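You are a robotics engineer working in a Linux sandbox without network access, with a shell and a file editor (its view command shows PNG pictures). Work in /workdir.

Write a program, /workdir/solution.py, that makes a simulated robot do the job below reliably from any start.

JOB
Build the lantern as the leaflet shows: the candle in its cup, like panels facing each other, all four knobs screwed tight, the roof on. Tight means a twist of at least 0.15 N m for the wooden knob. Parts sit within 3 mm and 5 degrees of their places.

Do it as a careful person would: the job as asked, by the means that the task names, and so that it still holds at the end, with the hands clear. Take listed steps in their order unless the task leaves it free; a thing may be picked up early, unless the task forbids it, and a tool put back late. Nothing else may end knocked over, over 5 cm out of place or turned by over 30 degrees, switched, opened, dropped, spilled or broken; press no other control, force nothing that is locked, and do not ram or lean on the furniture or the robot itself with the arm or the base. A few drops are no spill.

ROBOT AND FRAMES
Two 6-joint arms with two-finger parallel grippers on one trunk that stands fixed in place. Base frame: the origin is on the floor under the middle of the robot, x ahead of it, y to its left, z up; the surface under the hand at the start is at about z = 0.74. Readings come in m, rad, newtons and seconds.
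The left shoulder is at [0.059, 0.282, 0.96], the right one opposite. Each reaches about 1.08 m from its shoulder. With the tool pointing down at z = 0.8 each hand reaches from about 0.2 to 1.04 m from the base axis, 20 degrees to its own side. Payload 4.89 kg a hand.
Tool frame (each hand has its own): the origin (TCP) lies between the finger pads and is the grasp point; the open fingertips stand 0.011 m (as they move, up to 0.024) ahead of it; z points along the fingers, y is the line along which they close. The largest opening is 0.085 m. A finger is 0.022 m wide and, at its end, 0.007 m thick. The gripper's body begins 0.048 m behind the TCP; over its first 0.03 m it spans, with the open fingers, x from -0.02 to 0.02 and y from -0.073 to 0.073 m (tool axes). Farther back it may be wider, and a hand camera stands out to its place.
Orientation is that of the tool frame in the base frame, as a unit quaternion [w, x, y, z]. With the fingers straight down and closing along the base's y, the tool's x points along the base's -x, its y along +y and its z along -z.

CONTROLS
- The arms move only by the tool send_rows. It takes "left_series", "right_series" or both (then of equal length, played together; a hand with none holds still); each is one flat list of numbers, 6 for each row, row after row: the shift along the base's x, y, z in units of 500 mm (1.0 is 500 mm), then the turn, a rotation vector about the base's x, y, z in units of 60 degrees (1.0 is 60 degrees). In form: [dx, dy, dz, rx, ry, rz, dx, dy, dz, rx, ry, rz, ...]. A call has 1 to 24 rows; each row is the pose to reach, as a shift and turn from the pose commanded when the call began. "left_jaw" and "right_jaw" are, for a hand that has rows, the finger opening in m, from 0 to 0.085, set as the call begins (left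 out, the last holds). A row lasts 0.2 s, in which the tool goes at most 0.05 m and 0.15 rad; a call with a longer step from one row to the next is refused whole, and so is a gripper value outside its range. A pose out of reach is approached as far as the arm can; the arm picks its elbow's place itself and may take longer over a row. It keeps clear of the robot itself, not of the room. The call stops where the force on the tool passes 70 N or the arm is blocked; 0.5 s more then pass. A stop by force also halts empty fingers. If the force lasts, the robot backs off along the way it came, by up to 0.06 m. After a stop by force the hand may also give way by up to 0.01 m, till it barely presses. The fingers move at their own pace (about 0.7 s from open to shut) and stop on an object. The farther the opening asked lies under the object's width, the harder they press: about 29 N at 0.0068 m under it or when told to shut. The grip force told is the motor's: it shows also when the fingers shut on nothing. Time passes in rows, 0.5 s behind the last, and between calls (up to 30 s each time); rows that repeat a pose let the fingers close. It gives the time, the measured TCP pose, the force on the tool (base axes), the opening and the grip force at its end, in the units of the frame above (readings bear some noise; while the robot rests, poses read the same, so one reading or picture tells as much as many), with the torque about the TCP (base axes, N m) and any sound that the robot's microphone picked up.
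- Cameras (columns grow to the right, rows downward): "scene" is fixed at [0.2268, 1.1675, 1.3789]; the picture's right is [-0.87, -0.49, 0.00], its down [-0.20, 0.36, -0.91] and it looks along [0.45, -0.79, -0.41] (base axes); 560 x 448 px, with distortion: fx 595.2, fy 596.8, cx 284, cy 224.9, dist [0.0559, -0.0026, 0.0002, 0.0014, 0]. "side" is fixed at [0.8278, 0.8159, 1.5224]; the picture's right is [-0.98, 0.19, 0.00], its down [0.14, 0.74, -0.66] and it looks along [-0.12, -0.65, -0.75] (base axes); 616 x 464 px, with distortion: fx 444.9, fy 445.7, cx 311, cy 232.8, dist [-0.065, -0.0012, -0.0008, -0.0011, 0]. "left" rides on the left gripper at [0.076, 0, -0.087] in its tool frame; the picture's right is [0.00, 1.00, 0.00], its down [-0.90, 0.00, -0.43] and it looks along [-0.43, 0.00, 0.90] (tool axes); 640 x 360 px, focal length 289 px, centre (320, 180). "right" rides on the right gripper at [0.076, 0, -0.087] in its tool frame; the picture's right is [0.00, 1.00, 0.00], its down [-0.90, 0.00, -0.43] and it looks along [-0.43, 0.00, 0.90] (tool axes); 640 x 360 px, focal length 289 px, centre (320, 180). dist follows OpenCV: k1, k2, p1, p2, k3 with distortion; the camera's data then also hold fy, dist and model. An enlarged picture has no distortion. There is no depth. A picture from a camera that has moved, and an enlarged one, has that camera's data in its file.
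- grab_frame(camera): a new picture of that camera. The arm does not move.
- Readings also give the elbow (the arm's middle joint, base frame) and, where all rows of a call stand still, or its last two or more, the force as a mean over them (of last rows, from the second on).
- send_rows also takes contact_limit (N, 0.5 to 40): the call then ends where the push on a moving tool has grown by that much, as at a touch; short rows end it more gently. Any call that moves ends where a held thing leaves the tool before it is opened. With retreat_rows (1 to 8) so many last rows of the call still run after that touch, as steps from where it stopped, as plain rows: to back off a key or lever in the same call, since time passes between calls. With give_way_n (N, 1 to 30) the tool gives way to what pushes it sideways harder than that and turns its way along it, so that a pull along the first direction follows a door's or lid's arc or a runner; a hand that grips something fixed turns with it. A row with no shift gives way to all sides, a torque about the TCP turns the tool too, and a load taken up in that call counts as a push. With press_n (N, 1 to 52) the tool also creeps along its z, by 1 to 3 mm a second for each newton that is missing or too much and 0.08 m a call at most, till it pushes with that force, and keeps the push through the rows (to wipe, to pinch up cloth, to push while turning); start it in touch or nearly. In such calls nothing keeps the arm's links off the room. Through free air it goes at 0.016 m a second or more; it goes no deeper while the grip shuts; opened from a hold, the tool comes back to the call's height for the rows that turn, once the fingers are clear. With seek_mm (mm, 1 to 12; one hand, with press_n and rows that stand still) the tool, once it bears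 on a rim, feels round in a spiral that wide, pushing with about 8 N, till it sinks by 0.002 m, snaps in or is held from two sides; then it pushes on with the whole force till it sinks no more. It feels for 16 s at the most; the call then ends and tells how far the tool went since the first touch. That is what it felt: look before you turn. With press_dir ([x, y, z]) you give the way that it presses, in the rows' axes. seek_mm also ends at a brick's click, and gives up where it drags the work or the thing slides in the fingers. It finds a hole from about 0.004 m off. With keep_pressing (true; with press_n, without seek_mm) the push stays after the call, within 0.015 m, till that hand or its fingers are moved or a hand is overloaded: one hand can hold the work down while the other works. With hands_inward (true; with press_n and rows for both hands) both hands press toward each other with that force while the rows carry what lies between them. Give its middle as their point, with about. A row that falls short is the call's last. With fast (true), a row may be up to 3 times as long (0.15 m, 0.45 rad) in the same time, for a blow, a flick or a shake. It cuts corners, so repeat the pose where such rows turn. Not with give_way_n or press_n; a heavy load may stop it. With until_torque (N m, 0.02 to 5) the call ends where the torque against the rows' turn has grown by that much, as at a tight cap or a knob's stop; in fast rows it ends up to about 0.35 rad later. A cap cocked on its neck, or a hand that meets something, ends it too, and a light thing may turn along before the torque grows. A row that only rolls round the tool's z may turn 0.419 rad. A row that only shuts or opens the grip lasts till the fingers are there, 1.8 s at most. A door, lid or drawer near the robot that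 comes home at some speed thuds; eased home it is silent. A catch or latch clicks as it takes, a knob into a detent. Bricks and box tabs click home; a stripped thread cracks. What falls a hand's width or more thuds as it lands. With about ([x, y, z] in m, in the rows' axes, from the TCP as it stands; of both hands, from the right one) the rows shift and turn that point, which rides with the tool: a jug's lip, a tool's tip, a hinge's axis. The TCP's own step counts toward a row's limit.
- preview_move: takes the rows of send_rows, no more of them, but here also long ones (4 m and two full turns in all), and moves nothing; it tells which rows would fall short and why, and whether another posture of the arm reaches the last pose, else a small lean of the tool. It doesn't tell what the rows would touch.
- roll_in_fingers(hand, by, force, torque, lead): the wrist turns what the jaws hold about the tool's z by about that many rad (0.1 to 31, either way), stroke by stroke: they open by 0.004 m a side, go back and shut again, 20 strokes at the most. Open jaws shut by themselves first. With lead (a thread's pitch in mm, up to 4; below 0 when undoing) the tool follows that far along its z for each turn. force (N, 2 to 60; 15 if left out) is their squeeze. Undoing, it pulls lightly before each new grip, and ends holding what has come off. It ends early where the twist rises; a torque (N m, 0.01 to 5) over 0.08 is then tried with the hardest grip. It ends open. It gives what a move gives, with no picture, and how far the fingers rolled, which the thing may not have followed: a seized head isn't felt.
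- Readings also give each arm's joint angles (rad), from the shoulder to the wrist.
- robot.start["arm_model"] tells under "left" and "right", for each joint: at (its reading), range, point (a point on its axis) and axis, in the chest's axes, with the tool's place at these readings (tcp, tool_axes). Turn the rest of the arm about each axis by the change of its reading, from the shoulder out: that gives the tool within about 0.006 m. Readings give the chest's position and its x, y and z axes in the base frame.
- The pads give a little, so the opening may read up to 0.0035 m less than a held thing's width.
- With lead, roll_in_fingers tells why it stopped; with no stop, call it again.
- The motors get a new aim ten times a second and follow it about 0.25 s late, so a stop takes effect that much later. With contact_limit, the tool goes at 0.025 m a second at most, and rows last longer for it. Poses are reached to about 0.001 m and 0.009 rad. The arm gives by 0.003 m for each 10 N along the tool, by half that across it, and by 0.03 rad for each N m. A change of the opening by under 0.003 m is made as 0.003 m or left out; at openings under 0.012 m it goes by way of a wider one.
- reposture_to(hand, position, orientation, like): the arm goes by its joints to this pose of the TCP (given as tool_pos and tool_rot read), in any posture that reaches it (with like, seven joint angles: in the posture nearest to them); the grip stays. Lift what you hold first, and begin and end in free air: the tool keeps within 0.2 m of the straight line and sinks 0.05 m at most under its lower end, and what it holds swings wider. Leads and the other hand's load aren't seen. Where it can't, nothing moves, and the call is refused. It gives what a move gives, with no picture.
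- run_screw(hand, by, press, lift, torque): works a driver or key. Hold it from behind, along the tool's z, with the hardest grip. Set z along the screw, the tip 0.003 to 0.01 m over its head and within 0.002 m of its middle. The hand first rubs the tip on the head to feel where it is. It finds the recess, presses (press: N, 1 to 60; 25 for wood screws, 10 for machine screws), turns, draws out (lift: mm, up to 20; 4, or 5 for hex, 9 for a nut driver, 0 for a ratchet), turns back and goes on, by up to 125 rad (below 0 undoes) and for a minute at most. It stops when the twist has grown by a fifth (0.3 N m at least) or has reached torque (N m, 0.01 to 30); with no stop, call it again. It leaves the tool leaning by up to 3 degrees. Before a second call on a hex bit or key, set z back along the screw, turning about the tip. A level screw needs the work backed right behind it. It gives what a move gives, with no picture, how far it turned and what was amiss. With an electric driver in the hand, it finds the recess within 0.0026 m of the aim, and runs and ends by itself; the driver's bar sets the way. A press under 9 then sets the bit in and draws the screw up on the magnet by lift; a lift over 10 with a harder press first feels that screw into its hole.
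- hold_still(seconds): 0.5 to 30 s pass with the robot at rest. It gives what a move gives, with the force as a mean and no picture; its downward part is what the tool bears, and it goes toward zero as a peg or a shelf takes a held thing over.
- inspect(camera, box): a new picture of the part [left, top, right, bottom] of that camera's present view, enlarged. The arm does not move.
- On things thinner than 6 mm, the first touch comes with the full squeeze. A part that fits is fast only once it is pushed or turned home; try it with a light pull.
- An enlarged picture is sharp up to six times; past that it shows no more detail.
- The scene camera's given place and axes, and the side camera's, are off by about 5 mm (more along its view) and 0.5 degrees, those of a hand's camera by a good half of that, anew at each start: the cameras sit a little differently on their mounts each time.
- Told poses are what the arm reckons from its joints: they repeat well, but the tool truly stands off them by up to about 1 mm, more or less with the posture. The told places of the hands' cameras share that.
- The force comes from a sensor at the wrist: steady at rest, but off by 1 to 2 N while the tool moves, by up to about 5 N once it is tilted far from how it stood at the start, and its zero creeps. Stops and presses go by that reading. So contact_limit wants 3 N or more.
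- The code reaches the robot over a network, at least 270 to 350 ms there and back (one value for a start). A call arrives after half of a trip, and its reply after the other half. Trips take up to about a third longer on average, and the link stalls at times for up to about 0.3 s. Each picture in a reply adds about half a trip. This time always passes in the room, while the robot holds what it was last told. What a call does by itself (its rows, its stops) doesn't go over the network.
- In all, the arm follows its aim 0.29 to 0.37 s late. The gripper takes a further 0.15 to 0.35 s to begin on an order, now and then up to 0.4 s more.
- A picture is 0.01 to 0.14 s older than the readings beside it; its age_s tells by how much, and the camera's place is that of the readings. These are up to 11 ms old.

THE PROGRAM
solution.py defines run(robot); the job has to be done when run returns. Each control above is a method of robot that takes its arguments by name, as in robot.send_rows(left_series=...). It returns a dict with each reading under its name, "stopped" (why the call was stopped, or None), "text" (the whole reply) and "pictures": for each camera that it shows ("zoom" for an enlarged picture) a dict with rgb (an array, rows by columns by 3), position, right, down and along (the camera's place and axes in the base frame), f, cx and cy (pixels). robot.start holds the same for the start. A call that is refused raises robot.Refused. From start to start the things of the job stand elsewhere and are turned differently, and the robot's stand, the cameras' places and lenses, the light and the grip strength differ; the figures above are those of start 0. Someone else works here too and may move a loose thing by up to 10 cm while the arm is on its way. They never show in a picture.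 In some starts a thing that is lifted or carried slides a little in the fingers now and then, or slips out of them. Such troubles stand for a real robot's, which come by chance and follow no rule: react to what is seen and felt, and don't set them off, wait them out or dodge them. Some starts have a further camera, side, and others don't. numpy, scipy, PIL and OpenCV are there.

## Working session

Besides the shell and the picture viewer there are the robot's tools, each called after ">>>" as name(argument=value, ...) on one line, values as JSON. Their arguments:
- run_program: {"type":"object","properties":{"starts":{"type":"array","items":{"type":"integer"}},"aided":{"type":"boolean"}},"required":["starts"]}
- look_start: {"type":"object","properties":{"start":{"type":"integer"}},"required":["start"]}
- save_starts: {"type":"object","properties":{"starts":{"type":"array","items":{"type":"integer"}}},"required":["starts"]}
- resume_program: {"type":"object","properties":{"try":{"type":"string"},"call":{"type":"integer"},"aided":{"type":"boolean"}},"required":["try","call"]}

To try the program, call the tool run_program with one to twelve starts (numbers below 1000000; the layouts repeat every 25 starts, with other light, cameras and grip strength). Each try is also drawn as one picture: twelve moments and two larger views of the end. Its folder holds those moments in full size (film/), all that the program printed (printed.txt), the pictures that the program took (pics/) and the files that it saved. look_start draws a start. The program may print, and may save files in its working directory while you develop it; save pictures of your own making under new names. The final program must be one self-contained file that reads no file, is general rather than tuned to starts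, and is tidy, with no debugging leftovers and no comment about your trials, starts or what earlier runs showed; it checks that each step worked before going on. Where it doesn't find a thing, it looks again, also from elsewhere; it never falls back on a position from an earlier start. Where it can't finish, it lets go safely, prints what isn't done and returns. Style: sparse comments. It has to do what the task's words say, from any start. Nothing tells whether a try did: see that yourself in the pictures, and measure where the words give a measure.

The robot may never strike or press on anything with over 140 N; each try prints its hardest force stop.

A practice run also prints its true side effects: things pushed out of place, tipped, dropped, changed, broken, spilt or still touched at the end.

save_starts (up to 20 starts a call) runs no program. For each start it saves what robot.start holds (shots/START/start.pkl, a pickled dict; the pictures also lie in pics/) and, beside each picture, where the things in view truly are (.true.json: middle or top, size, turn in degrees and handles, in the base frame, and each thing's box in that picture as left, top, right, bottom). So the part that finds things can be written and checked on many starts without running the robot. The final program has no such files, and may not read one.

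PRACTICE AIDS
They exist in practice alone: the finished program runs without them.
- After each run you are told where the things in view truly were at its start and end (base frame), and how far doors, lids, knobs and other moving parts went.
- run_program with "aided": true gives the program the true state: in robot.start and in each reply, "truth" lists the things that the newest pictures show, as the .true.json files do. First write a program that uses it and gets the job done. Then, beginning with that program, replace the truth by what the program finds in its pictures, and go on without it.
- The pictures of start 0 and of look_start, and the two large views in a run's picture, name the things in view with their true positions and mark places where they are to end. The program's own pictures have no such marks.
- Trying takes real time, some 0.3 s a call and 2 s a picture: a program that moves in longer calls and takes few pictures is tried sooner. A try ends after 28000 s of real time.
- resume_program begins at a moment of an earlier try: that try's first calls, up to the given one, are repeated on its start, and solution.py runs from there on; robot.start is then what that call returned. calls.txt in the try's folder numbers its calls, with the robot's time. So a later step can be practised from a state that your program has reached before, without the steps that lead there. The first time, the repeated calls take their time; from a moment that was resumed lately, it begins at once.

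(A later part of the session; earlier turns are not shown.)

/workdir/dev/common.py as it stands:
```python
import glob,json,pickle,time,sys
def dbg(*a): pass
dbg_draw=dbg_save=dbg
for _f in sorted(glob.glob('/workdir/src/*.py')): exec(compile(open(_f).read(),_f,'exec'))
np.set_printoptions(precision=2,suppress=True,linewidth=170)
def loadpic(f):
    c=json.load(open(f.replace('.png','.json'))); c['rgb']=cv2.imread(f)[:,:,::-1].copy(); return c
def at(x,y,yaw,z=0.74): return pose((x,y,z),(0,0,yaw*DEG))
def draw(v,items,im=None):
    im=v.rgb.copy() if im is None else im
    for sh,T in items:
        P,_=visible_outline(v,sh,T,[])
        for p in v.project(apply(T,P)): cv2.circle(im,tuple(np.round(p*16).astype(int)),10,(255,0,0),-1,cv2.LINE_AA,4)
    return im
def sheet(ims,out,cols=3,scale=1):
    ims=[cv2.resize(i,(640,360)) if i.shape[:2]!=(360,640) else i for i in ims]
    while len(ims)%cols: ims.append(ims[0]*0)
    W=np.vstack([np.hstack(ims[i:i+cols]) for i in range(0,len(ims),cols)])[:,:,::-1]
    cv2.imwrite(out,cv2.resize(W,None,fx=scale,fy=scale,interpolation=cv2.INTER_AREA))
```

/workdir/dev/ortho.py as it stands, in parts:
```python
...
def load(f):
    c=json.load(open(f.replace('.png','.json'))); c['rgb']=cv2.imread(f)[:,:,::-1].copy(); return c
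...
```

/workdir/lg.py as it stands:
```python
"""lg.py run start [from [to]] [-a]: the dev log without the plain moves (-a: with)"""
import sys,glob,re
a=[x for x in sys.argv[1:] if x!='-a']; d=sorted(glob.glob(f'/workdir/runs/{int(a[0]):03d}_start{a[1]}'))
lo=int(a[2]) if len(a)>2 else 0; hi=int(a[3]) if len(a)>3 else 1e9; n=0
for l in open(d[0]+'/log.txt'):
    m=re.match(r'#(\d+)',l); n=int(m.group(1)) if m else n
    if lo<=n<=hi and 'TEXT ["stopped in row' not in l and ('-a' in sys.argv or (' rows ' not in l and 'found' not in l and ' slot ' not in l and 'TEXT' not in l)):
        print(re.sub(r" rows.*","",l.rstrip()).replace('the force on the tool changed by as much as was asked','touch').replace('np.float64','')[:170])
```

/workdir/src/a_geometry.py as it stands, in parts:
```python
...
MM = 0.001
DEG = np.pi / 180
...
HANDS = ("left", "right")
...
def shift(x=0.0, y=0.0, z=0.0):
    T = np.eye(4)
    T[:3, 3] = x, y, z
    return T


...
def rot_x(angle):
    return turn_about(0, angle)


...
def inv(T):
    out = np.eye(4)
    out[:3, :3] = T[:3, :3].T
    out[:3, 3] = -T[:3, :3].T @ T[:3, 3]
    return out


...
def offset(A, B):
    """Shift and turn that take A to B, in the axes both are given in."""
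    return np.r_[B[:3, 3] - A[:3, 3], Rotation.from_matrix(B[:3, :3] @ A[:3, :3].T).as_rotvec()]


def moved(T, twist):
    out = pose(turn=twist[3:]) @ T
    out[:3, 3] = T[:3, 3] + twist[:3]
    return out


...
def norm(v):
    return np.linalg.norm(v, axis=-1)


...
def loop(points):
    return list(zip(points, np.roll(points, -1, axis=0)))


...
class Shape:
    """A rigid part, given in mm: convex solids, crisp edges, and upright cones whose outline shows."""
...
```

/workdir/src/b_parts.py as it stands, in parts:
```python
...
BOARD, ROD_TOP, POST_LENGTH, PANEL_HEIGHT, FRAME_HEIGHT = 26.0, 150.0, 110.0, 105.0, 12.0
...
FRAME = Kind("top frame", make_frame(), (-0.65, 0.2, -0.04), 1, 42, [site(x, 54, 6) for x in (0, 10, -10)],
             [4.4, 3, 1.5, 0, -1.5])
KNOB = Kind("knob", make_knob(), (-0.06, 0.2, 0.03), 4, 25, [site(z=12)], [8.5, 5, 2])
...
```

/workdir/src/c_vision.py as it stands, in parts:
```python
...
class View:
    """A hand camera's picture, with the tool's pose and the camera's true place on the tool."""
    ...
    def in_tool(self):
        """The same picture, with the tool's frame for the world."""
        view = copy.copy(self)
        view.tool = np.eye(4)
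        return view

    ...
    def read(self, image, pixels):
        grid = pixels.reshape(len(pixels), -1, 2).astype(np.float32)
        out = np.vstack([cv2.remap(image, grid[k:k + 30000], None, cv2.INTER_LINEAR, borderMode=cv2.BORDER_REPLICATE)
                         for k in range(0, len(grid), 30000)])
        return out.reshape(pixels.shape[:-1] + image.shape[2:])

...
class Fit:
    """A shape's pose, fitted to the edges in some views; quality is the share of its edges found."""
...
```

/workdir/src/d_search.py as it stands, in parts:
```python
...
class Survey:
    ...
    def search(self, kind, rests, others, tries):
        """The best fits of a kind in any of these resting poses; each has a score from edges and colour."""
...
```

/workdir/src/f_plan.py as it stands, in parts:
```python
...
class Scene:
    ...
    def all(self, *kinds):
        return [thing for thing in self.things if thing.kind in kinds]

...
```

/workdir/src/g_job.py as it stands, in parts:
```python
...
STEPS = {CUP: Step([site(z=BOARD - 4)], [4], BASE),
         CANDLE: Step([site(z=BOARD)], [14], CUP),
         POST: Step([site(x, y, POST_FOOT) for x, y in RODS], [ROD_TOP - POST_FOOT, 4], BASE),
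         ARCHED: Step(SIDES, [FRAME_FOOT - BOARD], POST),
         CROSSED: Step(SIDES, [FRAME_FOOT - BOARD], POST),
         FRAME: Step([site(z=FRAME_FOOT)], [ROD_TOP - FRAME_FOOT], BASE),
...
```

```bash
cd /workdir; python3 sm.py 014; for s in 3 12; do grep -n "found leaflet\|slot" runs/014_start$s/log.txt | head -24 | cut -c1-100; done
```

```text
014_start1  B B B B B |#95 cup+ |#114 cand g<1.86 -0.07 4.65|0.12 -0.22 0.00> q 0.64 0.64+ |#131 post++ |#151 post++ |#170 post++ |#190 post++ |#210 arch+JJJ |#239 arch+ |#259 cros.+ |#281 cros g<-6.26 -0.21 -1.15|0.17 -3.85 -0.02> q 0.67 0.73+JJJJJ g<19.97 0.05 -4.24|-0.05 10.12 -0.04> q 0.61 0.60.+JJJJJ+JJJJJ g<-2.76 0.09 1.39|0.08 -1.45 -0.21> q 0.35 0.39+JJJJJ
   !!#369 the crossed panel does not go in g<25.00 -0.05 -5.17|0.10 8.20 -0.20> q 0.46 0.46
014_start2  B B B B B |#93 cup+ |#112 cand+ |#139 post++ |#161 post++ |#180 post++ |#199 post++ |#218 arch....+J |#251 arch+ |#270 cros.+JJJJ |#304 cros+ |#324 top+ |#342 knob g<-0.60 -0.21 4.36|1.04 -1.97 -0.10> q 0.53 0.53 |#364 knob g<-0.33 -0.03 -5.39|0.15 -2.21 -0.09> q 0.55 0.55 |#385 knob |#404 knob |#426 roof+
014_start3 
014_start5  B B B B |#78 cup+ |#97 cand+ |#118 post++ |#138 post++ |#158 post++ |#176 post++ |#196 arch+ |#216 arch+ |#236 cros.+ |#258 cros.+ |#280 top............+ |#323 knob |#345 knob
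   !!#354 the lantern is not where it was |#399 knob |#420 knob |#440 knob |#462 roof+
014_start8  B |#53 cup+ |#72 cand+ |#90 post++ |#109 post++ |#129 post++ |#147 post++ |#167 arch....+J |#199 arch...+ c<-0.69 0.55 5.11|0.03 0.02 -0.57> q 0.62 0.64 |#227 cros g<-2.69 -0.08 -0.81|0.02 -0.18 0.06> q 0.85 0.85.+ |#251 cros.+JJJJ |#285 top+ |#304 knob |#326 knob |#347 knob |#367 knob g<-0.95 0.04 3.61|-0.18 -4.23 0.15> q 0.67 0.67 |#379 knob |#399 roof+
014_start12 
23:#42   found leaflet (1123.2 -43.8 742.4|3.6 t0.5) 0.54
24:#42   found leaflet (942.9 -227.3 739.8|170.7 t0.0) 0.1
25:#42   found leaflet (809.7 -1.5 740.2|-128.8 t0.1) 0.07
26:#42   found leaflet (779.0 -14.0 739.4|-117.7 t0.1) 0.05
27:#42   found leaflet (786.3 222.9 739.8|-127.0 t0.0) 0.05
33:#42   slot arched panel (737.4 215.5 746.1|89.6 t0.1) 0.22 0.01
34:#42   slot crossed panel (774.8 216.3 746.7|90.1 t0.0) 0.19 0.0
35:#42   slot crossed panel (822.6 215.7 745.7|90.1 t0.0) 0.23 0.0
36:#42   slot crossed panel (860.8 215.9 746.4|90.7 t0.0) 0.28 0.1
37:#42   slot arched panel (935.7 -315.5 744.6|169.1 t0.0) 0.12 0.0
38:#42   slot arched panel (939.0 -267.1 745.2|169.4 t0.0) 0.16 0.0
39:#42   slot arched panel (949.4 -228.0 745.0|168.7 t0.0) 0.14 0.0
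40:#42   slot arched panel (955.4 -187.2 744.1|170.5 t0.0) 0.15 0.0
41:#42   slot crossed panel (929.7 -304.6 744.8|172.1 t0.0) 0.12 0.0
42:#42   slot arched panel (934.0 -258.9 744.4|170.4 t0.0) 0.16 0.01
43:#42   slot arched panel (939.2 -217.9 744.3|171.0 t0.0) 0.16 0.0
44:#42   slot arched panel (943.0 -177.2 744.0|170.6 t0.0) 0.16 0.0
45:#42   slot crossed panel (944.2 -307.3 745.4|170.8 t0.0) 0.1 0.0
46:#42   slot crossed panel (954.5 -264.8 745.6|169.2 t0.0) 0.11 0.01
47:#42   slot arched panel (963.0 -219.8 745.8|168.5 t0.0) 0.17 0.01
48:#42   slot arched panel (968.3 -182.1 745.2|169.4 t0.0) 0.15 0.0
49:#42   slot crossed panel (944.1 -307.3 745.6|170.7 t0.0) 0.1 0.0
50:#42   slot arched panel (954.9 -263.0 745.6|171.5 t0.0) 0.11 0.01
51:#42   slot crossed panel (962.8 -219.3 746.2|169.3 t0.0) 0.16 0.01
23:#42   found leaflet (1179.0 38.5 745.3|4.4 t0.2) 0.58
24:#42   found leaflet (869.3 -217.0 739.2|172.4 t0.1) 0.05
25:#42   found leaflet (859.2 88.0 739.5|-163.3 t0.1) 0.02
26:#42   found leaflet (876.6 -31.7 740.3|166.5 t0.1) 0.01
27:#42   found leaflet (849.9 -40.5 739.9|-173.1 t0.1) 0.0
33:#42   slot arched panel (853.4 -312.1 746.5|-176.7 t0.0) 0.16 0.0
34:#42   slot arched panel (845.3 -264.9 747.5|-175.5 t0.0) 0.17 0.0
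35:#42   slot arched panel (843.2 -225.9 747.8|-175.3 t0.0) 0.2 0.0
36:#42   slot arched panel (838.3 -183.2 747.0|-173.7 t0.0) 0.16 0.0
37:#42   slot arched panel (884.7 -327.7 745.6|-175.7 t0.0) 0.1 0.0
38:#42   slot crossed panel (875.4 -285.2 745.5|-175.1 t0.0) 0.15 0.0
39:#42   slot arched panel (872.5 -240.0 745.0|-176.3 t0.0) 0.13 0.01
40:#42   slot arched panel (871.2 -202.1 746.2|-174.5 t0.0) 0.12 0.0
41:#42   slot arched panel (879.3 -303.5 745.8|-176.6 t0.0) 0.14 0.0
42:#42   slot arched panel (872.6 -262.5 746.9|-174.5 t0.0) 0.14 0.0
43:#42   slot arched panel (876.8 -221.8 745.8|-176.4 t0.0) 0.13 0.0
44:#42   slot crossed panel (866.6 -172.7 746.1|-175.3 t0.0) 0.18 0.0
45:#42   slot arched panel (874.8 -303.7 745.5|-176.8 t0.0) 0.16 0.0
46:#42   slot arched panel (877.5 -265.0 746.4|179.9 t0.0) 0.13 0.0
47:#42   slot arched panel (879.1 -221.8 745.0|-176.5 t0.0) 0.14 0.0
48:#42   slot crossed panel (875.0 -174.8 745.3|-178.6 t0.0) 0.12 0.0
49:#42   slot crossed panel (836.2 157.2 748.2|90.3 t0.0) 0.24 0.2
50:#42   slot arched panel (876.7 159.3 746.4|90.0 t0.0) 0.18 0.02
51:#42   slot crossed panel (918.2 154.4 746.7|90.4 t0.0) 0.18 0.13
```

```bash
cd /workdir && python3 lg.py 014 1 281 325 -a | sed 's/STOP\[[^]]*\]/STOP/' | grep -v TEXT | sed "s/rows \([0-9]*\) {'contact_limit': \([0-9]*\)}/r\1 lim\2/" | cut -c1-150
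```

```text
#281   lantern (731.9 -18.3 741.0|59.6 t0.1) <0.28 0.09 -0.47|0.06 -0.01 -0.00> q 0.60 n 1407
#281   check crossed panel <0.75 0.43 -0.12|-0.05 0.02 0.35> q 0.89 0.61 n 51
#281 ===== crossed panel cpu 73
#281 plan crossed panel left (937.7 120.2 855.0|-90.0 t22.5) -> (780.9 -41.7 874.5|-120.4 t22.4) 1.28
#282 L (937.3 120.6 902.7|-89.9 t22.5) w22.0 F[-0.6, 0.3, 0.1] T[-0.07, -0.02, 0.07]
#283   measure crossed panel (938.0 113.1 747.8|89.8 t0.1) <0.21 -2.29 0.31|0.00 -0.00 -0.21> q 0.72 c 0.32 n 68
#284 L (938.3 117.9 855.5|-90.4 t22.5) w22.0 F[-0.5, 0.3, -0.1] T[-0.09, -0.03, 0.08]
#285 L (938.3 118.0 855.4|-90.4 t22.5) w6.0 F[-0.2, 0.2, 0.1] T[-0.06, 0.02, 0.06]
#285   width 0.006
#286 L (938.4 118.1 880.8|-90.4 t22.5) w6.0 F[-0.4, 0.5, -0.7] T[-0.12, -0.01, 0.05]
#287 L (780.2 -41.2 1006.5|-120.4 t22.2) w6.0 F[-0.2, 0.3, -0.7] T[-0.1, 0.0, 0.07]
#288 L (780.2 -41.2 1006.3|-120.2 t22.1) w6.0 F[-0.6, 0.1, -0.6] T[-0.08, -0.04, 0.09]
#291   grip crossed panel <-6.26 -0.21 -1.15|0.17 -3.85 -0.02> q 0.67 0.73 n 71
#291   lantern (732.3 -18.6 741.5|59.7 t0.1) <0.43 -0.30 0.49|-0.06 -0.02 0.01> q 0.61 n 834
#291   near <-0.63 0.61 -0.15|0.00 -0.02 0.34> q 0.83 n 62
#292 L (780.7 -41.5 1006.1|-120.3 t26.0) w6.0 F[-1.1, 0.7, -0.7] T[-0.14, -0.08, 0.14]
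#293 L (780.7 -41.4 1006.1|-120.3 t26.0) w6.0 F[-0.7, 0.7, -0.6] T[-0.14, -0.05, 0.12]
#294 L (781.1 -40.7 985.7|-120.4 t26.1) w6.0 F[-0.6, 1.5, -0.9] T[-0.01, -0.13, 0.11]
#294   over <0.43 -0.26 109.50|0.10 -0.29 -0.27>
#295 L (780.9 -39.7 978.3|-120.5 t26.7) w6.0 F[0.4, 1.9, 5.0] T[-0.21, -0.01, 0.1]
#295   probe [0. 0. 0.] below rim 3.8
#296 L (781.9 -37.6 976.2|-120.6 t26.6) w6.0 F[-0.3, 1.6, -1.1] T[-0.03, -0.13, 0.12] STOP[stopped in row 3 (left hand): touch; the commanded pose now
#296   lowered <1.41 1.67 100.06|-0.52 -0.39 -0.28>
#297 L (782.0 -37.5 978.5|-120.6 t26.7) w6.0 F[-0.4, 0.8, -1.1] T[-0.08, -0.07, 0.08]
#298 L (782.0 -37.8 971.0|-120.6 t26.5) w5.6 F[0.3, 1.9, -1.1] T[0.03, -0.1, 0.1] STOP[stopped in row 4 (left hand): touch; the commanded pose now lie
#298   lowered <1.70 1.57 94.85|-0.46 -0.49 -0.27>
#299 L (781.8 -37.7 973.8|-120.6 t26.6) w5.6 F[0.0, 1.4, -0.7] T[-0.12, -0.05, 0.11]
#300 L (783.2 -35.0 961.3|-120.5 t26.3) w6.0 F[0.2, 2.6, -0.4] T[0.0, -0.11, 0.11] STOP[stopped in row 5 (left hand): touch; the commanded pose now li
#300   lowered <2.96 4.70 85.13|-0.29 -0.51 -0.18>
#301 L (782.7 -35.8 962.4|-120.6 t26.6) w6.0 F[0.3, 1.9, -1.5] T[-0.03, -0.11, 0.13]
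#302 L (784.4 -32.8 959.1|-120.8 t26.9) w6.0 F[0.3, 2.3, -0.8] T[0.04, -0.09, 0.06] STOP[stopped in row 4 (left hand): touch; the commanded pose now l
#302   lowered <3.88 5.67 83.01|-0.94 -0.38 -0.34>
#303 L (784.9 -33.4 961.3|-120.8 t27.0) w6.0 F[-0.3, 1.6, -1.3] T[-0.07, -0.09, 0.12]
#304 L (787.1 -29.8 957.0|-120.9 t27.5) w6.0 F[0.6, 3.3, 0.2] T[0.03, -0.03, 0.07] STOP[stopped in row 4 (left hand): touch; the commanded pose now li
#304   lowered <6.82 7.32 80.99|-1.65 -0.49 -0.17>
#305 L (786.9 -30.1 959.4|-120.9 t27.6) w6.0 F[0.1, 1.1, -1.0] T[-0.01, -0.05, 0.1]
#306 L (786.9 -30.3 1008.2|-120.9 t27.8) w6.0 F[-0.6, 0.4, -1.1] T[-0.15, -0.03, 0.11]
#307 L (781.3 -40.8 1007.8|-120.3 t26.0) w6.0 F[-0.5, 0.9, -0.7] T[-0.19, -0.02, 0.09]
#308 L (781.5 -40.7 1007.9|-120.3 t26.0) w6.0 F[-0.7, 0.9, -0.8] T[-0.19, -0.05, 0.1]
#311   grip crossed panel <19.97 0.05 -4.24|-0.05 10.12 -0.04> q 0.61 0.60 n 66
#311   lantern (732.1 -18.6 741.3|59.5 t0.1) <-0.21 -0.06 -0.16|0.01 -0.01 -0.14> q 0.60 n 684
#311   near <-0.19 0.52 -0.09|-0.01 -0.01 0.13> q 0.84 n 36
#312 L (782.4 -41.0 1008.0|-120.3 t17.2) w6.0 F[-0.3, 0.9, -0.8] T[-0.17, 0.01, 0.06]
#313 L (782.4 -41.0 1007.8|-120.2 t16.3) w6.0 F[-0.3, 0.5, -0.5] T[-0.12, -0.02, 0.06]
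#314 L (780.3 -41.3 975.6|-120.2 t16.3) w6.0 F[-0.2, 0.5, -0.7] T[-0.13, 0.02, 0.08]
#314   over <-0.84 0.18 109.83|-0.03 0.25 0.20>
#315 L (781.9 -41.6 970.1|-120.2 t16.3) w6.0 F[-0.3, 0.2, -0.4] T[-0.07, -0.04, 0.05] STOP[stopped in row 10 (left hand): touch; the commanded pose no
#315   probe [0. 0. 0.] below rim 1.7
#316 L (782.7 -40.3 974.1|-120.2 t16.3) w6.0 F[-0.3, 0.2, -1.2] T[-0.1, -0.03, 0.05]
#317 L (781.8 -40.7 974.4|-120.2 t16.3) w6.0 F[-0.4, 0.5, -0.7] T[-0.11, -0.02, 0.06]
#317   over <0.66 0.78 108.63|-0.03 0.25 0.20>
#318 L (780.3 -41.2 968.6|-120.2 t16.2) w6.0 F[-1.0, -0.7, 4.3] T[-0.1, 0.01, 0.07]
#318   probe [-1.  0.  0.] below rim 3.2
#319 L (780.0 -42.6 965.2|-120.2 t16.5) w6.0 F[-1.1, -0.4, -1.1] T[-0.23, 0.03, 0.08] STOP[stopped in row 3 (left hand): touch; the commanded pose now
#319   lowered <-1.21 -1.39 99.44|-0.18 0.29 0.20>
#320 L (780.0 -42.2 968.7|-120.2 t16.2) w6.0 F[0.0, 0.4, -0.9] T[-0.13, 0.04, 0.05]
#321 L (779.1 -44.2 958.9|-120.2 t16.7) w6.0 F[-1.4, -0.9, -1.3] T[-0.34, 0.08, 0.07] STOP[stopped in row 4 (left hand): touch; the commanded pose now
#321   lowered <-2.35 -3.35 93.16|-0.39 0.43 0.20>
#322 L (779.5 -43.1 961.8|-120.2 t16.4) w6.0 F[-1.1, -0.5, -1.3] T[-0.21, 0.02, 0.05]
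#323 L (777.9 -47.1 955.4|-120.3 t16.8) w6.0 F[-1.7, -2.4, -0.3] T[-0.35, 0.12, 0.04] STOP[stopped in row 4 (left hand): touch; the commanded pose now
#323   lowered <-3.72 -6.37 89.67|-0.46 0.52 0.10>
#324 L (777.9 -46.3 958.5|-120.2 t16.5) w6.0 F[-0.6, -0.3, -1.3] T[-0.21, 0.08, 0.06]
#325 L (776.5 -50.2 950.8|-120.2 t16.8) w6.0 F[-1.8, -0.9, -1.4] T[-0.33, 0.16, 0.09] STOP[stopped in row 4 (left hand): touch; the commanded pose now
#325   lowered <-4.75 -9.69 85.07|-0.59 0.32 0.23>
```

```bash
cd /workdir && for a in "2 277 300" "8 260 281" "1 216 236"; do python3 lg.py 014 $a -a | sed 's/STOP\[[^]]*\]/STOP/' | grep -v TEXT | sed "s/rows \([0-9]*\) {'contact_limit': \([0-9]*\)}.*/r\1 lim\2/" | cut -c1-130 | grep -v "lim20"; echo; done
```

```text
#277 L (628.6 101.3 1007.0|77.3 t0.2) w5.9 F[-0.2, -0.3, 0.8] T[0.05, -0.03, 0.01]
#278 L (628.6 101.4 1007.0|77.3 t0.2) w5.9 F[-0.1, -0.1, 0.5] T[0.02, -0.01, 0.02]
#281   grip crossed panel <0.46 0.03 0.32|-0.03 -0.06 -0.07> q 0.79 0.83 n 138
#281   lantern (682.2 90.1 740.4|76.9 t0.0) <0.57 0.20 -0.53|-0.10 0.05 -0.07> q 0.64 n 1358
#281   near <-0.18 0.11 0.14|0.01 0.03 -0.02> q 0.82 n 169
#282 L (628.6 101.3 1006.9|76.8 t0.2) w5.9 F[0.2, -0.3, 1.0] T[0.05, 0.02, 0.01]
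#283 L (628.4 101.4 984.6|76.8 t0.0) w5.9 F[0.2, -0.4, 0.4] T[0.03, 0.05, 0.02]
#283   over <-0.63 0.04 109.30|0.05 -0.05 -0.00>
#284 L (628.5 101.4 984.6|76.8 t0.0) w5.9 F[0.3, -0.6, 0.9] T[0.06, 0.06, 0.01] STOP[stopped in row 5 (left hand): touch; the comm
#284   probe [0. 0. 0.] below rim -3.3
#285 L (629.8 100.2 984.7|76.8 t0.2) w5.9 F[-0.1, -0.5, 0.6] T[0.08, 0.01, 0.02]
#285   over <0.81 -0.86 109.40|0.21 -0.07 -0.00>
#286 L (628.5 100.3 975.4|76.8 t0.2) w5.9 F[-0.1, -0.2, 0.5] T[0.03, -0.02, 0.02]
#286   probe [-1.  0.  0.] below rim 5.9
#287 L (628.5 100.6 878.8|76.8 t0.0) w5.9 F[-0.3, -0.3, 1.2] T[0.06, -0.04, 0.0]
#288 L (628.8 100.5 878.7|76.8 t0.0) w5.9 F[-0.2, -0.5, 1.6] T[0.06, -0.09, 0.01] STOP[stopped in row 7 (left hand): touch; the co
#288   lowered <-0.23 -0.86 3.40|0.05 -0.05 -0.00>
#289 L (628.8 100.6 880.6|76.8 t0.2) w5.9 F[-0.1, -0.1, 0.4] T[0.03, -0.02, 0.0]
#290 L (628.8 100.7 878.7|76.8 t0.0) w5.9 F[0.1, -0.3, 1.6] T[0.04, 0.04, 0.01]
#291 L (628.8 100.7 878.7|76.8 t0.2) w5.9 F[0.4, -0.4, 2.0] T[0.03, 0.04, 0.01] STOP[stopped in row 8 (left hand): touch; the comm
#291   lowered <0.08 -0.70 3.40|0.03 -0.21 -0.00>
#292 L (628.7 100.6 880.7|76.8 t0.2) w5.9 F[-0.2, -0.3, 0.6] T[0.06, -0.02, 0.01]
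#293 L (628.8 100.7 878.5|76.8 t0.0) w5.9 F[-0.2, 0.3, 0.5] T[-0.02, 0.01, 0.03]
#294 L (629.1 100.7 878.5|76.8 t0.2) w5.9 F[-1.4, -0.3, 15.2] T[0.04, 0.11, 0.02]
#294   lowered <0.38 -0.70 3.20|0.03 -0.21 -0.00>
#295 L (628.7 100.7 878.5|76.8 t0.3) w5.9 F[-0.2, 1.1, 11.0] T[0.03, -0.07, 0.01]
#296 L (628.6 100.7 878.5|76.8 t0.2) w5.9 F[0.1, 0.9, 10.7] T[0.05, 0.01, 0.03]
#297 L (629.2 100.5 878.4|76.8 t0.3) w5.9 F[-0.9, 1.9, 25.7] T[0.08, 0.19, 0.03]
#297   lowered <0.78 -0.93 3.10|0.01 -0.38 -0.00>
#298 L (628.3 100.8 878.4|76.8 t0.5) w5.9 F[-0.9, -2.5, 20.6] T[0.07, 0.04, 0.02]
#299 L (628.4 100.8 878.4|76.8 t0.5) w5.9 F[-0.7, -1.8, 20.7] T[0.03, 0.07, 0.0]
#300 L (628.9 100.8 876.4|76.8 t0.6) w5.9 F[-1.8, -0.3, 30.6] T[0.03, 0.06, 0.01]
#300   lowered <0.92 -0.84 1.11|-0.10 -0.61 -0.00>

#261   grip crossed panel <-0.76 -0.13 -0.28|0.07 -0.36 0.04> q 0.86 0.86 n 128
#261   lantern (690.8 -58.0 741.5|51.2 t0.1) <0.13 -0.61 0.26|-0.11 -0.05 0.03> q 0.63 n 1252
#261   near <-0.26 -0.16 -0.02|0.02 0.01 0.11> q 0.67 n 134
#262 L (732.6 -91.1 1007.8|-128.6 t0.7) w5.9 F[0.3, -0.1, 0.9] T[0.0, 0.07, 0.01]
#263 L (733.1 -91.9 984.8|-128.6 t0.7) w5.9 F[-0.4, -0.6, 1.5] T[0.06, -0.02, 0.0]
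#263   over <0.35 -0.02 109.22|0.06 0.13 0.13>
#264 L (733.1 -92.4 981.0|-128.6 t0.4) w5.9 F[-0.5, -0.4, 2.2] T[0.09, -0.03, 0.01] STOP[stopped in row 10 (left hand): touch; the
#264   probe [0. 0. 0.] below rim 0.6
#265 L (733.1 -92.2 983.8|-128.6 t0.4) w5.9 F[0.2, -0.2, 0.7] T[0.01, 0.05, 0.0]
#266 L (732.6 -91.3 985.0|-128.6 t0.4) w5.9 F[0.2, 0.0, 0.8] T[0.01, 0.07, 0.01]
#266   over <0.43 0.86 109.42|0.21 -0.18 0.13>
#267 L (732.5 -91.5 975.3|-128.6 t0.4) w5.9 F[0.4, -0.5, 0.4] T[0.05, 0.08, 0.02]
#267   probe [-1.  0.  0.] below rim 6.3
#268 L (732.6 -91.3 879.2|-128.6 t0.4) w5.9 F[0.5, -0.7, 1.5] T[0.09, 0.12, 0.01]
#269 L (732.9 -91.7 879.1|-128.4 t0.3) w5.9 F[0.4, -0.3, 0.9] T[0.03, 0.1, 0.02] STOP[stopped in row 7 (left hand): touch; the com
#269   lowered <0.83 0.75 3.52|0.36 -0.23 0.28>
#270 L (733.2 -91.6 880.5|-128.4 t0.8) w5.9 F[0.6, 0.3, 1.2] T[-0.04, 0.11, 0.01]
#271 L (733.0 -91.5 879.3|-128.4 t0.8) w5.9 F[-0.1, -0.1, 2.6] T[0.02, 0.07, 0.02]
#272 L (732.6 -92.4 878.7|-128.4 t0.4) w5.9 F[0.2, -0.1, 2.9] T[0.02, 0.11, 0.02] STOP[stopped in row 8 (left hand): touch; the co
#272   lowered <0.43 -0.24 3.12|0.21 -0.18 0.28>
#273 L (733.0 -91.6 880.8|-128.4 t0.6) w5.9 F[0.2, -0.3, 0.6] T[0.07, 0.07, -0.01]
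#274 L (733.2 -91.5 878.8|-128.4 t0.4) w5.9 F[-0.1, 0.2, 0.6] T[-0.01, 0.02, 0.02]
#275 L (733.4 -91.7 878.7|-128.4 t0.4) w5.9 F[-1.5, 0.4, 13.5] T[0.24, -0.02, 0.0]
#275   lowered <1.23 0.46 3.12|0.21 -0.18 0.28>
#276 L (733.0 -91.3 878.7|-128.4 t0.6) w5.9 F[-0.4, -0.8, 9.5] T[0.15, -0.09, 0.0]
#277 L (733.0 -91.3 878.7|-128.4 t0.5) w5.9 F[-0.4, -0.4, 9.4] T[0.11, -0.07, 0.01]
#278 L (733.0 -91.2 878.7|-128.4 t0.6) w5.9 F[-1.0, -0.3, 21.7] T[0.15, 0.05, 0.0]
#278   lowered <1.30 0.47 3.12|-0.05 -0.43 0.28>
#279 L (732.1 -90.9 878.7|-128.4 t0.8) w5.9 F[2.1, 1.7, 17.4] T[0.07, -0.1, 0.0]
#280 L (732.0 -90.9 878.7|-128.4 t0.7) w5.9 F[2.0, 1.4, 17.5] T[0.1, -0.07, 0.0]
#281 L (732.4 -91.3 878.5|-128.4 t0.9) w5.9 F[-0.4, 1.4, 30.0] T[0.02, 0.06, 0.01]
#281   lowered <0.99 -0.21 2.93|-0.36 -0.58 0.28>

#216 L (704.6 -64.0 1008.2|149.5 t0.6) w6.0 F[0.0, 0.0, 0.0] T[-0.06, 0.02, 0.03]
#217 L (704.3 -64.2 1008.1|149.9 t0.3) w6.0 F[0.2, 0.3, -0.3] T[-0.09, 0.07, 0.03]
#220   grip arched panel <-0.14 0.00 2.11|0.02 0.19 -0.01> q 0.65 0.62 n 134
#220   lantern (730.7 -17.6 741.3|59.8 t0.1) <-0.00 -0.06 0.60|0.08 -0.09 0.15> q 0.67 n 1386
#220   near <0.27 0.11 -0.28|-0.01 0.01 0.09> q 0.86 n 151
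#221 L (704.2 -64.2 1007.9|149.9 t0.5) w6.0 F[0.2, 0.3, -0.1] T[-0.08, 0.06, 0.04]
#222 L (704.5 -64.4 1008.3|149.9 t0.3) w6.0 F[-0.1, 0.0, 0.0] T[-0.05, 0.02, 0.01]
#223 L (704.2 -64.4 988.0|149.9 t0.3) w6.0 F[-0.5, 0.6, 3.4] T[-0.12, -0.04, 0.02]
#223   over <0.07 0.52 109.37|0.20 0.14 0.04>
#224 L (703.5 -65.0 977.9|149.9 t0.3) w6.0 F[-0.2, 0.4, 0.3] T[-0.1, 0.0, 0.03]
#224   probe [0. 0. 0.] below rim 6.7
#225 L (703.1 -65.0 882.8|149.9 t0.3) w6.0 F[0.2, 0.4, 0.9] T[-0.14, 0.02, 0.04]
#226 L (703.6 -65.1 882.5|149.9 t0.3) w6.0 F[0.1, 0.5, 1.1] T[-0.14, 0.0, 0.03] STOP[stopped in row 7 (left hand): touch; the comm
#226   lowered <-0.75 -0.13 3.87|0.23 0.25 0.04>
#227 L (703.6 -64.6 884.1|150.0 t0.4) w6.0 F[0.0, 0.3, -0.1] T[-0.1, 0.03, 0.02]
#228 L (703.5 -64.5 882.4|149.9 t0.3) w6.0 F[0.0, 0.5, 1.3] T[-0.11, 0.06, 0.03]
#229 L (703.7 -64.7 882.4|149.9 t0.3) w6.0 F[0.3, 0.5, 1.4] T[-0.18, -0.02, 0.04] STOP[stopped in row 8 (left hand): touch; the co
#229   lowered <-0.43 0.22 3.77|0.20 0.14 0.04>
#230 L (703.6 -64.6 883.9|149.9 t0.4) w6.0 F[-0.1, 0.3, 0.0] T[-0.12, 0.0, 0.02]
#231 L (703.7 -64.6 882.6|149.9 t0.3) w6.0 F[-0.4, 0.7, 1.1] T[-0.14, -0.01, 0.04]
#232 L (703.6 -65.1 881.9|149.9 t0.2) w6.0 F[-2.7, 2.3, 14.5] T[-0.08, 0.08, 0.05]
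#232   lowered <-0.32 -0.24 3.27|0.17 0.03 0.04>
#233 L (703.5 -64.9 881.9|149.9 t0.3) w6.0 F[0.7, 0.2, 10.8] T[-0.14, -0.02, 0.05]
#234 L (703.5 -64.9 881.9|149.9 t0.3) w6.0 F[0.7, 0.0, 11.2] T[-0.1, 0.0, 0.05]
#235 L (703.3 -64.4 876.2|149.9 t0.2) w6.0 F[1.4, -0.3, 13.1] T[-0.13, 0.0, 0.04]
#235   lowered <-0.46 0.18 -2.43|0.03 -0.06 0.04>
#236 L (703.1 -64.4 876.1|149.9 t0.2) w14.8 F[0.2, 0.2, 0.3] T[-0.09, 0.05, 0.04]
```

```bash
cd /workdir && cat > dev/callpics.py <<'E'
def callpics(run):
    """call number -> picture file"""
    calls=[l.split() for l in open(f'/workdir/runs/{run}/calls.txt') if l[0].isdigit()]
    ns=[int(c[0]) for c in calls if c[-1] in('grab_frame','inspect')]
    fs=sorted((f for f in glob.glob(f'/workdir/runs/{run}/pics/*.png') if not f.split('/')[-1].startswith('000')),key=lambda f:int(f.split('/')[-1].split('_')[0]))
    assert len(ns)==len(fs),(len(ns),len(fs))
    return dict(zip(ns,fs))
def mounts(run): return dict(zip(HANDS,pickle.load(open(sorted(glob.glob(f'/workdir/runs/{run}/state*'))[0],'rb'))['mounts']))
E
cat dev/callpics.py >> dev/common.py; rm dev/callpics.py; python3 - <<'E'
exec(open('/workdir/dev/common.py').read())
P=callpics('014_start1'); Q=callpics('014_start2')
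sheet([loadpic(f)['rgb'] for f in (P[289],P[290],P[291],P[218],P[219],P[220],Q[279],Q[280],Q[281])],'m1.png',3,0.9)
E
grep -E "measure (arched|crossed)|width 0.00[56]|plan (arched|cross)" runs/014_start2/log.txt | cut -c1-130
```

```text
#47   width 0.0056
#57   width 0.0056
#67   width 0.0056
#77   width 0.0056
#87   width 0.0056
#218 plan arched panel left (761.1 264.8 853.6|-90.3 t0.0) -> (693.4 142.6 875.0|167.0 t0.1) 0.04
#220   measure arched panel (761.8 265.7 745.2|89.9 t0.0) <0.61 0.80 0.11|-0.01 0.01 0.25> q 0.84 c 0.55 n 101
#222   width 0.0059
#251 plan arched panel left (845.4 265.1 853.6|89.8 t0.0) -> (668.9 36.8 875.2|166.9 t0.1) 0.05
#253   measure arched panel (845.5 265.2 745.6|90.0 t0.0) <0.13 0.05 0.50|-0.00 0.02 0.19> q 0.77 c 0.34 n 99
#255   width 0.0059
#270 plan crossed panel left (803.1 264.9 853.8|-90.1 t0.1) -> (628.8 101.9 875.4|76.9 t0.1) 0.09
#272   measure crossed panel (803.9 265.4 745.3|89.8 t0.0) <0.66 0.47 0.04|0.00 0.02 -0.07> q 0.69 c 0.26 n 100
#274   width 0.0056
#304 plan crossed panel left (887.7 264.8 853.6|89.8 t0.0) -> (734.6 77.7 875.3|76.9 t0.1) 0.05
#306   measure crossed panel (887.2 264.6 744.8|90.1 t0.0) <-0.56 -0.17 -0.34|0.01 0.03 0.29> q 0.73 c 0.30 n 102
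#308   width 0.0059
```

View /workdir/m1.png

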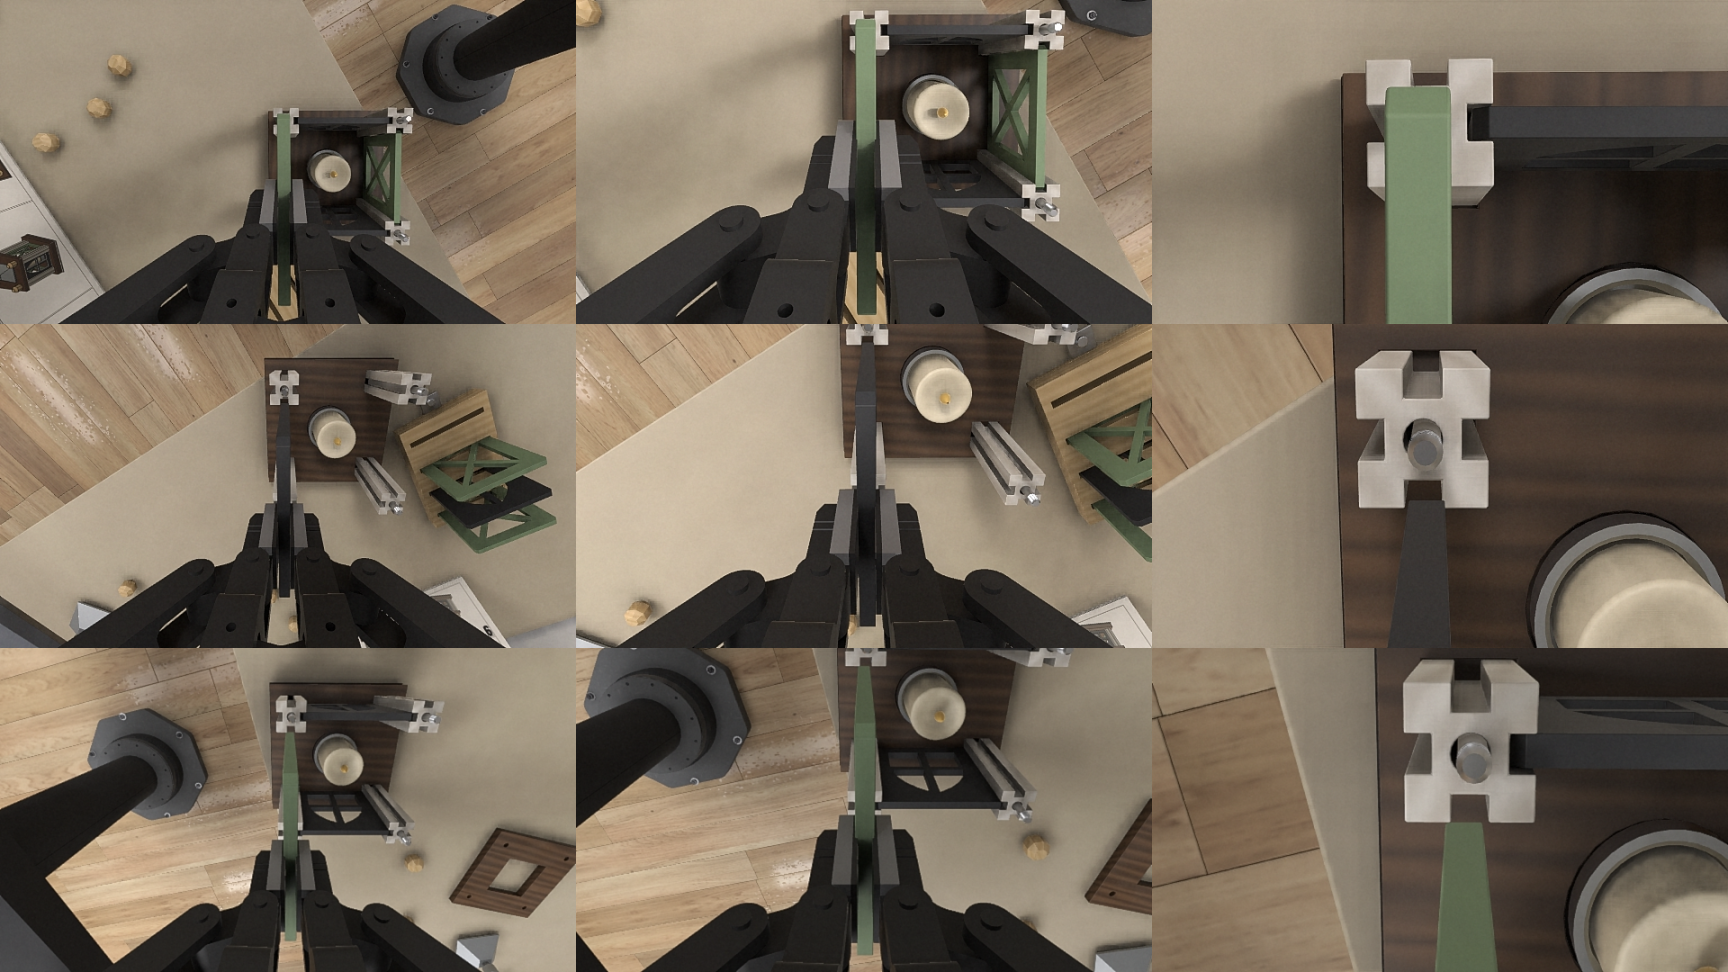

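```bash
cd /workdir && cat > dev/gripset.py <<'E'
exec(open('/workdir/dev/common.py').read())
import re
KINDS={k.name:k for k in STEPS}
def nums(s): return [float(x) for x in re.findall(r'-?\d+\.?\d*',s)]
def cases(run,names):
    """first aim of each part: kind, prior grip, views, true z slide"""
    P=callpics(run); M=mounts(run); cur=None
    for l in open(f'/workdir/runs/{run}/log.txt'):
        w=l.split()
        if len(w)<3: continue
        n=int(w[0][1:]) if w[0][0]=='#' else 0
        if w[1]=='plan':
            name=' '.join(w[2:[i for i,x in enumerate(w) if x in HANDS][0]]); hand=[x for x in w if x in HANDS][0]
            cur=dict(run=run,kind=KINDS[name],hand=hand,tilt=nums(l.split('(')[1])[4],staged=nums(l.split('(')[2])[2]<(865 if name not in('cup','candle','post') else 770))
        elif cur is None: continue
        elif w[1] in 'LR': cur['tcp']=nums(l.split('(')[1].split(')')[0]); cur['w']=float(re.search(r' w([\d.]+)',l).group(1))
        elif w[1]=='measure': cur['thing']=nums(l.split('(')[1].split(')')[0])
        elif w[1]=='width': cur['pick']=cur['tcp']
        elif w[1]=='grip' and 'n' not in cur:
            cur['n']=n; k=n
            while 'zoom' in P[k]: k-=1
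            cur['views']=[View(loadpic(P[j]),M[cur['hand']],cur['w']*MM) for j in range(k,n+1)]
        elif w[1]=='lowered' and 'seat' not in cur and nums(l.split('<')[1])[2]<9: cur['seat']=cur['tcp']
        elif w[1]=='check' and cur['kind'].name in names and cur['tilt']<1 and 'seat' in cur:
            K=cur['kind']; t,p=cur['thing'],cur['pick']
            g=inv(at(p[0]*MM,p[1]*MM,p[3],p[2]*MM)@rot_x(np.pi))@at(t[0]*MM,t[1]*MM,t[3],t[2]*MM)
            cur['grip']=moved(g,-np.r_[0,g[1,3],0,0,0,0]*(K is not FRAME))
            cur['dz']=cur['seat'][2]-741.2-STEPS[K].seats[0][2,3]/MM-(6 if K is KNOB else 0)-g[2,3]/MM
            yield cur
if __name__=='__main__':
    for run in ('014_start1','014_start2','014_start5','014_start8'):
        for c in cases(run,KINDS):
            print(run,c['n'],c['kind'].name,'dz %.1f'%c['dz'],(c['grip'][:3,3]/MM).round(1))
E
python3 dev/gripset.py | awk '{k=$1; if(k!=p) printf "\n%s: ",k; p=k; for(i=3;i<=NF;i++) if($i=="dz") printf "%s#%s %s, ", substr($3,1,4),$2,$(i+1)}'; echo; python3 lg.py 014 2 342 385 | grep "grip\|lowered\|check\|roll" | cut -c1-150
```

```text
014_start1: cup#105 -1.1, cand#123 6.0, post#141 -0.9, post#160 -1.2, arch#220 5.7, cros#270 -1.4, 
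014_start2: cup#103 -0.9, cand#130 -0.1, post#150 -1.2, post#170 -0.8, post#189 0.5, arch#228 -2.2, arch#261 -1.5, cros#281 3.0, cros#314 -2.1, top#334 -1.1, knob#351 3.0, knob#373 -5.9, knob#394 -1.9, knob#413 -1.9, roof#435 -2.8, 
014_start5: cup#88 0.8, cand#108 0.9, post#128 -0.9, post#147 -0.5, arch#206 -2.1, arch#226 -1.5, cros#247 -1.1, cros#268 -1.8, top#290 0.5, knob#332 0.3, knob#408 0.2, knob#429 0.2, knob#449 -0.1, 
014_start8: cup#64 0.4, cand#81 0.6, post#100 -0.9, post#118 -0.6, post#138 -0.8, arch#177 5.1, arch#209 0.1, cros#238 -1.0, cros#261 3.6, top#296 0.1, knob#313 -0.0, knob#335 0.1, knob#356 -1.5, knob#388 -1.5, roof#408 -0.8, 
#342   check top frame <-0.12 -0.39 0.11|-0.16 0.17 -0.19> q 0.67 0.35 n 275
#351   grip knob <-0.60 -0.21 4.36|1.04 -1.97 -0.10> q 0.53 0.53 n 119
#357   lowered <0.10 0.27 0.11|-0.20 -0.03 0.40>
#358 R (617.4 48.2 919.6|61.8 t1.5) w37.4 F[0.3, -0.2, -0.4] T[0.04, 0.01, 0.0] roll <-1.21 -0.01 4.64|-4.70 0.28 -149.71>
#359 R (617.1 48.0 917.3|61.3 t1.3) w37.4 F[0.0, -0.6, -0.5] T[0.09, -0.02, 0.0] roll <-1.15 0.16 2.32|-3.60 0.93 -150.14>
#360 R (616.6 47.9 917.6|159.8 t1.3) w37.4 F[-0.1, -0.8, -0.7] T[0.13, -0.04, 0.0] STOP[the twist at the wrist rose to the torque asked for] roll <-0.
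#364   check knob <-0.08 -0.19 1.08|-0.22 -0.10 -7.85> q 0.71 0.72 n 159
#373   grip knob <-0.33 -0.03 -5.39|0.15 -2.21 -0.09> q 0.55 0.55 n 95
#378   lowered <-0.23 0.73 0.34|0.45 -0.17 0.01>
#379 R (640.5 152.2 909.0|60.7 t1.7) w38.1 F[0.1, -0.4, -0.6] T[0.06, 0.02, -0.02] roll <-1.36 -0.55 2.67|-4.31 -0.87 -150.92>
#380 R (640.6 153.0 907.4|60.5 t1.2) w38.1 F[0.0, -0.3, -0.7] T[0.06, -0.04, -0.03] roll <-1.05 0.32 1.06|-3.52 -0.81 -151.10>
#381 R (640.1 152.9 908.2|161.4 t1.6) w38.1 F[-0.1, -0.3, -0.1] T[0.05, -0.04, -0.01] STOP[the twist at the wrist rose to the torque asked for] roll <
#385   check knob <-0.11 -0.06 0.33|-0.11 -0.15 -6.61> q 0.70 0.70 n 150
```

```bash
cd /workdir && cat > dev/griptest.py <<'E'
src=open('/workdir/dev/gripset.py').read().split("if __name__")[0]; exec(src)
def panel(sp,n):
    half = np.array([(44.2, 0, 0), (46.5, 0, 2.3), (46.5, 0, PANEL_HEIGHT - 2.3), (44.2, 0, PANEL_HEIGHT)])
    layers = [np.vstack([half, half[::-1] * [-1, 1, 1]]) + [0, y, 0] for y in np.linspace(-3,3,n+3)]
    across = [edge for a, b in zip(layers[1:-2], layers[2:-1]) for edge in zip(a, b)]
    return Shape([np.vstack([layers[0],layers[-1]])], loop(layers[0]) + loop(layers[-1]) + across, spacing=sp, period=180)
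SP=np.array([0.004, 0.002, 0.008, 0.02, 0.01, 0.02])
C=[c for run in ('014_start1','014_start2','014_start5','014_start8','011_start24','011_start7') for c in cases(run,('arched panel','crossed panel'))]
sh=panel(10,8)
for c in C:
    V=[v.in_tool() for v in c['views'][1:]]; t0=time.time()
    fits=[Fit(V,sh,shift(x*MM,0,z*MM)@c['grip'],SP,reach=1.2*MM,prior=c['grip']) for z in range(-8,9,2) for x in (-2.3,0,2.3)]
    fits.sort(key=lambda f:-f.quality); out=[];seen=[]
    for f in fits:
        o=offset(c['grip'],f.pose)
        if all(norm(o[:3]-s[:3])>0.7*MM for s in seen): seen.append(o); out.append('[x%.1f z%.1f t%.1f q%.2f]'%(o[0]/MM,o[2]/MM,o[4]/DEG,f.quality))
    print(c['run'][3:],c['n'],c['kind'].name[:3],'dz %.1f'%(c['dz']+1.5),*out[:3],'%.1fs'%(time.time()-t0))
E
python3 dev/griptest.py
```

```text
_start1 220 arc dz 7.2 [x-0.9 z6.1 t-0.3 q0.71] [x-0.5 z3.5 t0.2 q0.65] [x2.8 z4.4 t1.6 q0.64] 0.5s
_start1 270 cro dz 0.1 [x-0.9 z-0.9 t-0.5 q0.82] [x-0.7 z-2.1 t-0.1 q0.78] [x-0.4 z-3.6 t0.1 q0.77] 0.3s
_start2 228 arc dz -0.7 [x0.8 z-1.8 t-0.3 q0.60] [x1.1 z-3.5 t0.3 q0.59] [x4.2 z-3.5 t1.1 q0.55] 0.3s
_start2 261 arc dz -0.0 [x-0.1 z-1.2 t-0.3 q0.62] [x0.4 z-3.4 t0.3 q0.60] [x0.2 z-2.5 t0.1 q0.60] 0.3s
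_start2 281 cro dz 4.5 [x0.3 z3.3 t-0.2 q0.78] [x0.8 z0.2 t0.1 q0.71] [x0.7 z1.1 t0.1 q0.71] 0.4s
_start2 314 cro dz -0.6 [x0.1 z-2.0 t-0.5 q0.81] [x0.5 z-4.2 t-0.1 q0.79] [x0.7 z-5.4 t0.1 q0.74] 0.3s
_start5 206 arc dz -0.6 [x-0.1 z-1.9 t-0.3 q0.67] [x0.4 z-4.2 t0.3 q0.66] [x0.2 z-3.2 t0.1 q0.64] 0.4s
_start5 226 arc dz 0.0 [x0.9 z-4.4 t0.3 q0.68] [x0.3 z-1.4 t-0.2 q0.68] [x0.7 z-3.2 t0.1 q0.67] 0.3s
_start5 247 cro dz 0.4 [x-0.4 z-1.3 t-0.2 q0.78] [x0.0 z-3.5 t0.1 q0.77] [x0.3 z-4.8 t0.3 q0.71] 0.3s
_start5 268 cro dz -0.3 [x0.8 z-1.9 t-0.1 q0.81] [x1.3 z-4.7 t0.2 q0.80] [x1.6 z-6.1 t0.6 q0.75] 0.3s
_start8 177 arc dz 6.6 [x-0.2 z5.1 t-0.1 q0.71] [x0.2 z2.7 t0.4 q0.61] [x1.1 z-2.9 t1.2 q0.59] 0.3s
_start8 209 arc dz 1.6 [x-0.5 z-0.3 t-0.3 q0.71] [x0.0 z-3.7 t0.1 q0.70] [x-0.4 z-1.4 t-0.4 q0.68] 0.4s
_start8 238 cro dz 0.5 [x-2.7 z-0.8 t-0.3 q0.82] [x-2.1 z-3.5 t0.2 q0.81] [x-2.4 z-2.2 t0.0 q0.78] 0.4s
_start8 261 cro dz 5.1 [x-1.1 z-2.8 t-0.1 q0.83] [x-1.5 z-0.3 t-0.7 q0.81] [x-0.2 z-8.2 t0.6 q0.68] 0.4s
_start24 202 arc dz 0.7 [x0.2 z-0.5 t0.4 q0.73] [x-0.3 z2.5 t0.1 q0.57] [x-0.1 z1.5 t0.1 q0.57] 0.2s
_start24 235 arc dz 0.1 [x0.6 z-1.2 t0.4 q0.71] [x0.2 z0.8 t0.0 q0.56] [x0.1 z1.7 t0.1 q0.54] 0.2s
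_start24 287 cro dz 1.0 [x-0.1 z-0.6 t-0.1 q0.81] [x0.3 z-3.2 t0.4 q0.76] [x-0.4 z2.2 t0.1 q0.68] 0.2s
_start24 307 cro dz 0.9 [x2.9 z-0.6 t0.2 q0.70] [x3.2 z-1.8 t0.5 q0.63] [x3.3 z-3.4 t0.3 q0.62] 0.2s
_start7 211 arc dz 0.5 [x0.0 z0.3 t0.2 q0.64] [x3.1 z-1.3 t1.4 q0.59] [x0.3 z-1.4 t0.0 q0.56] 0.2s
_start7 238 arc dz -0.5 [x-0.4 z-0.8 t0.4 q0.61] [x-0.4 z-2.1 t0.3 q0.57] [x2.7 z-2.9 t0.9 q0.52] 0.2s
_start7 256 cro dz 1.2 [x-1.3 z0.3 t-0.6 q0.74] [x0.1 z-0.5 t-0.0 q0.67] [x-1.0 z-2.1 t0.1 q0.53] 0.2s
_start7 275 cro dz -0.2 [x-0.8 z-1.1 t-0.5 q0.73] [x-0.6 z-2.5 t-0.1 q0.64] [x4.0 z-4.6 t-0.0 q0.62] 0.2s
```

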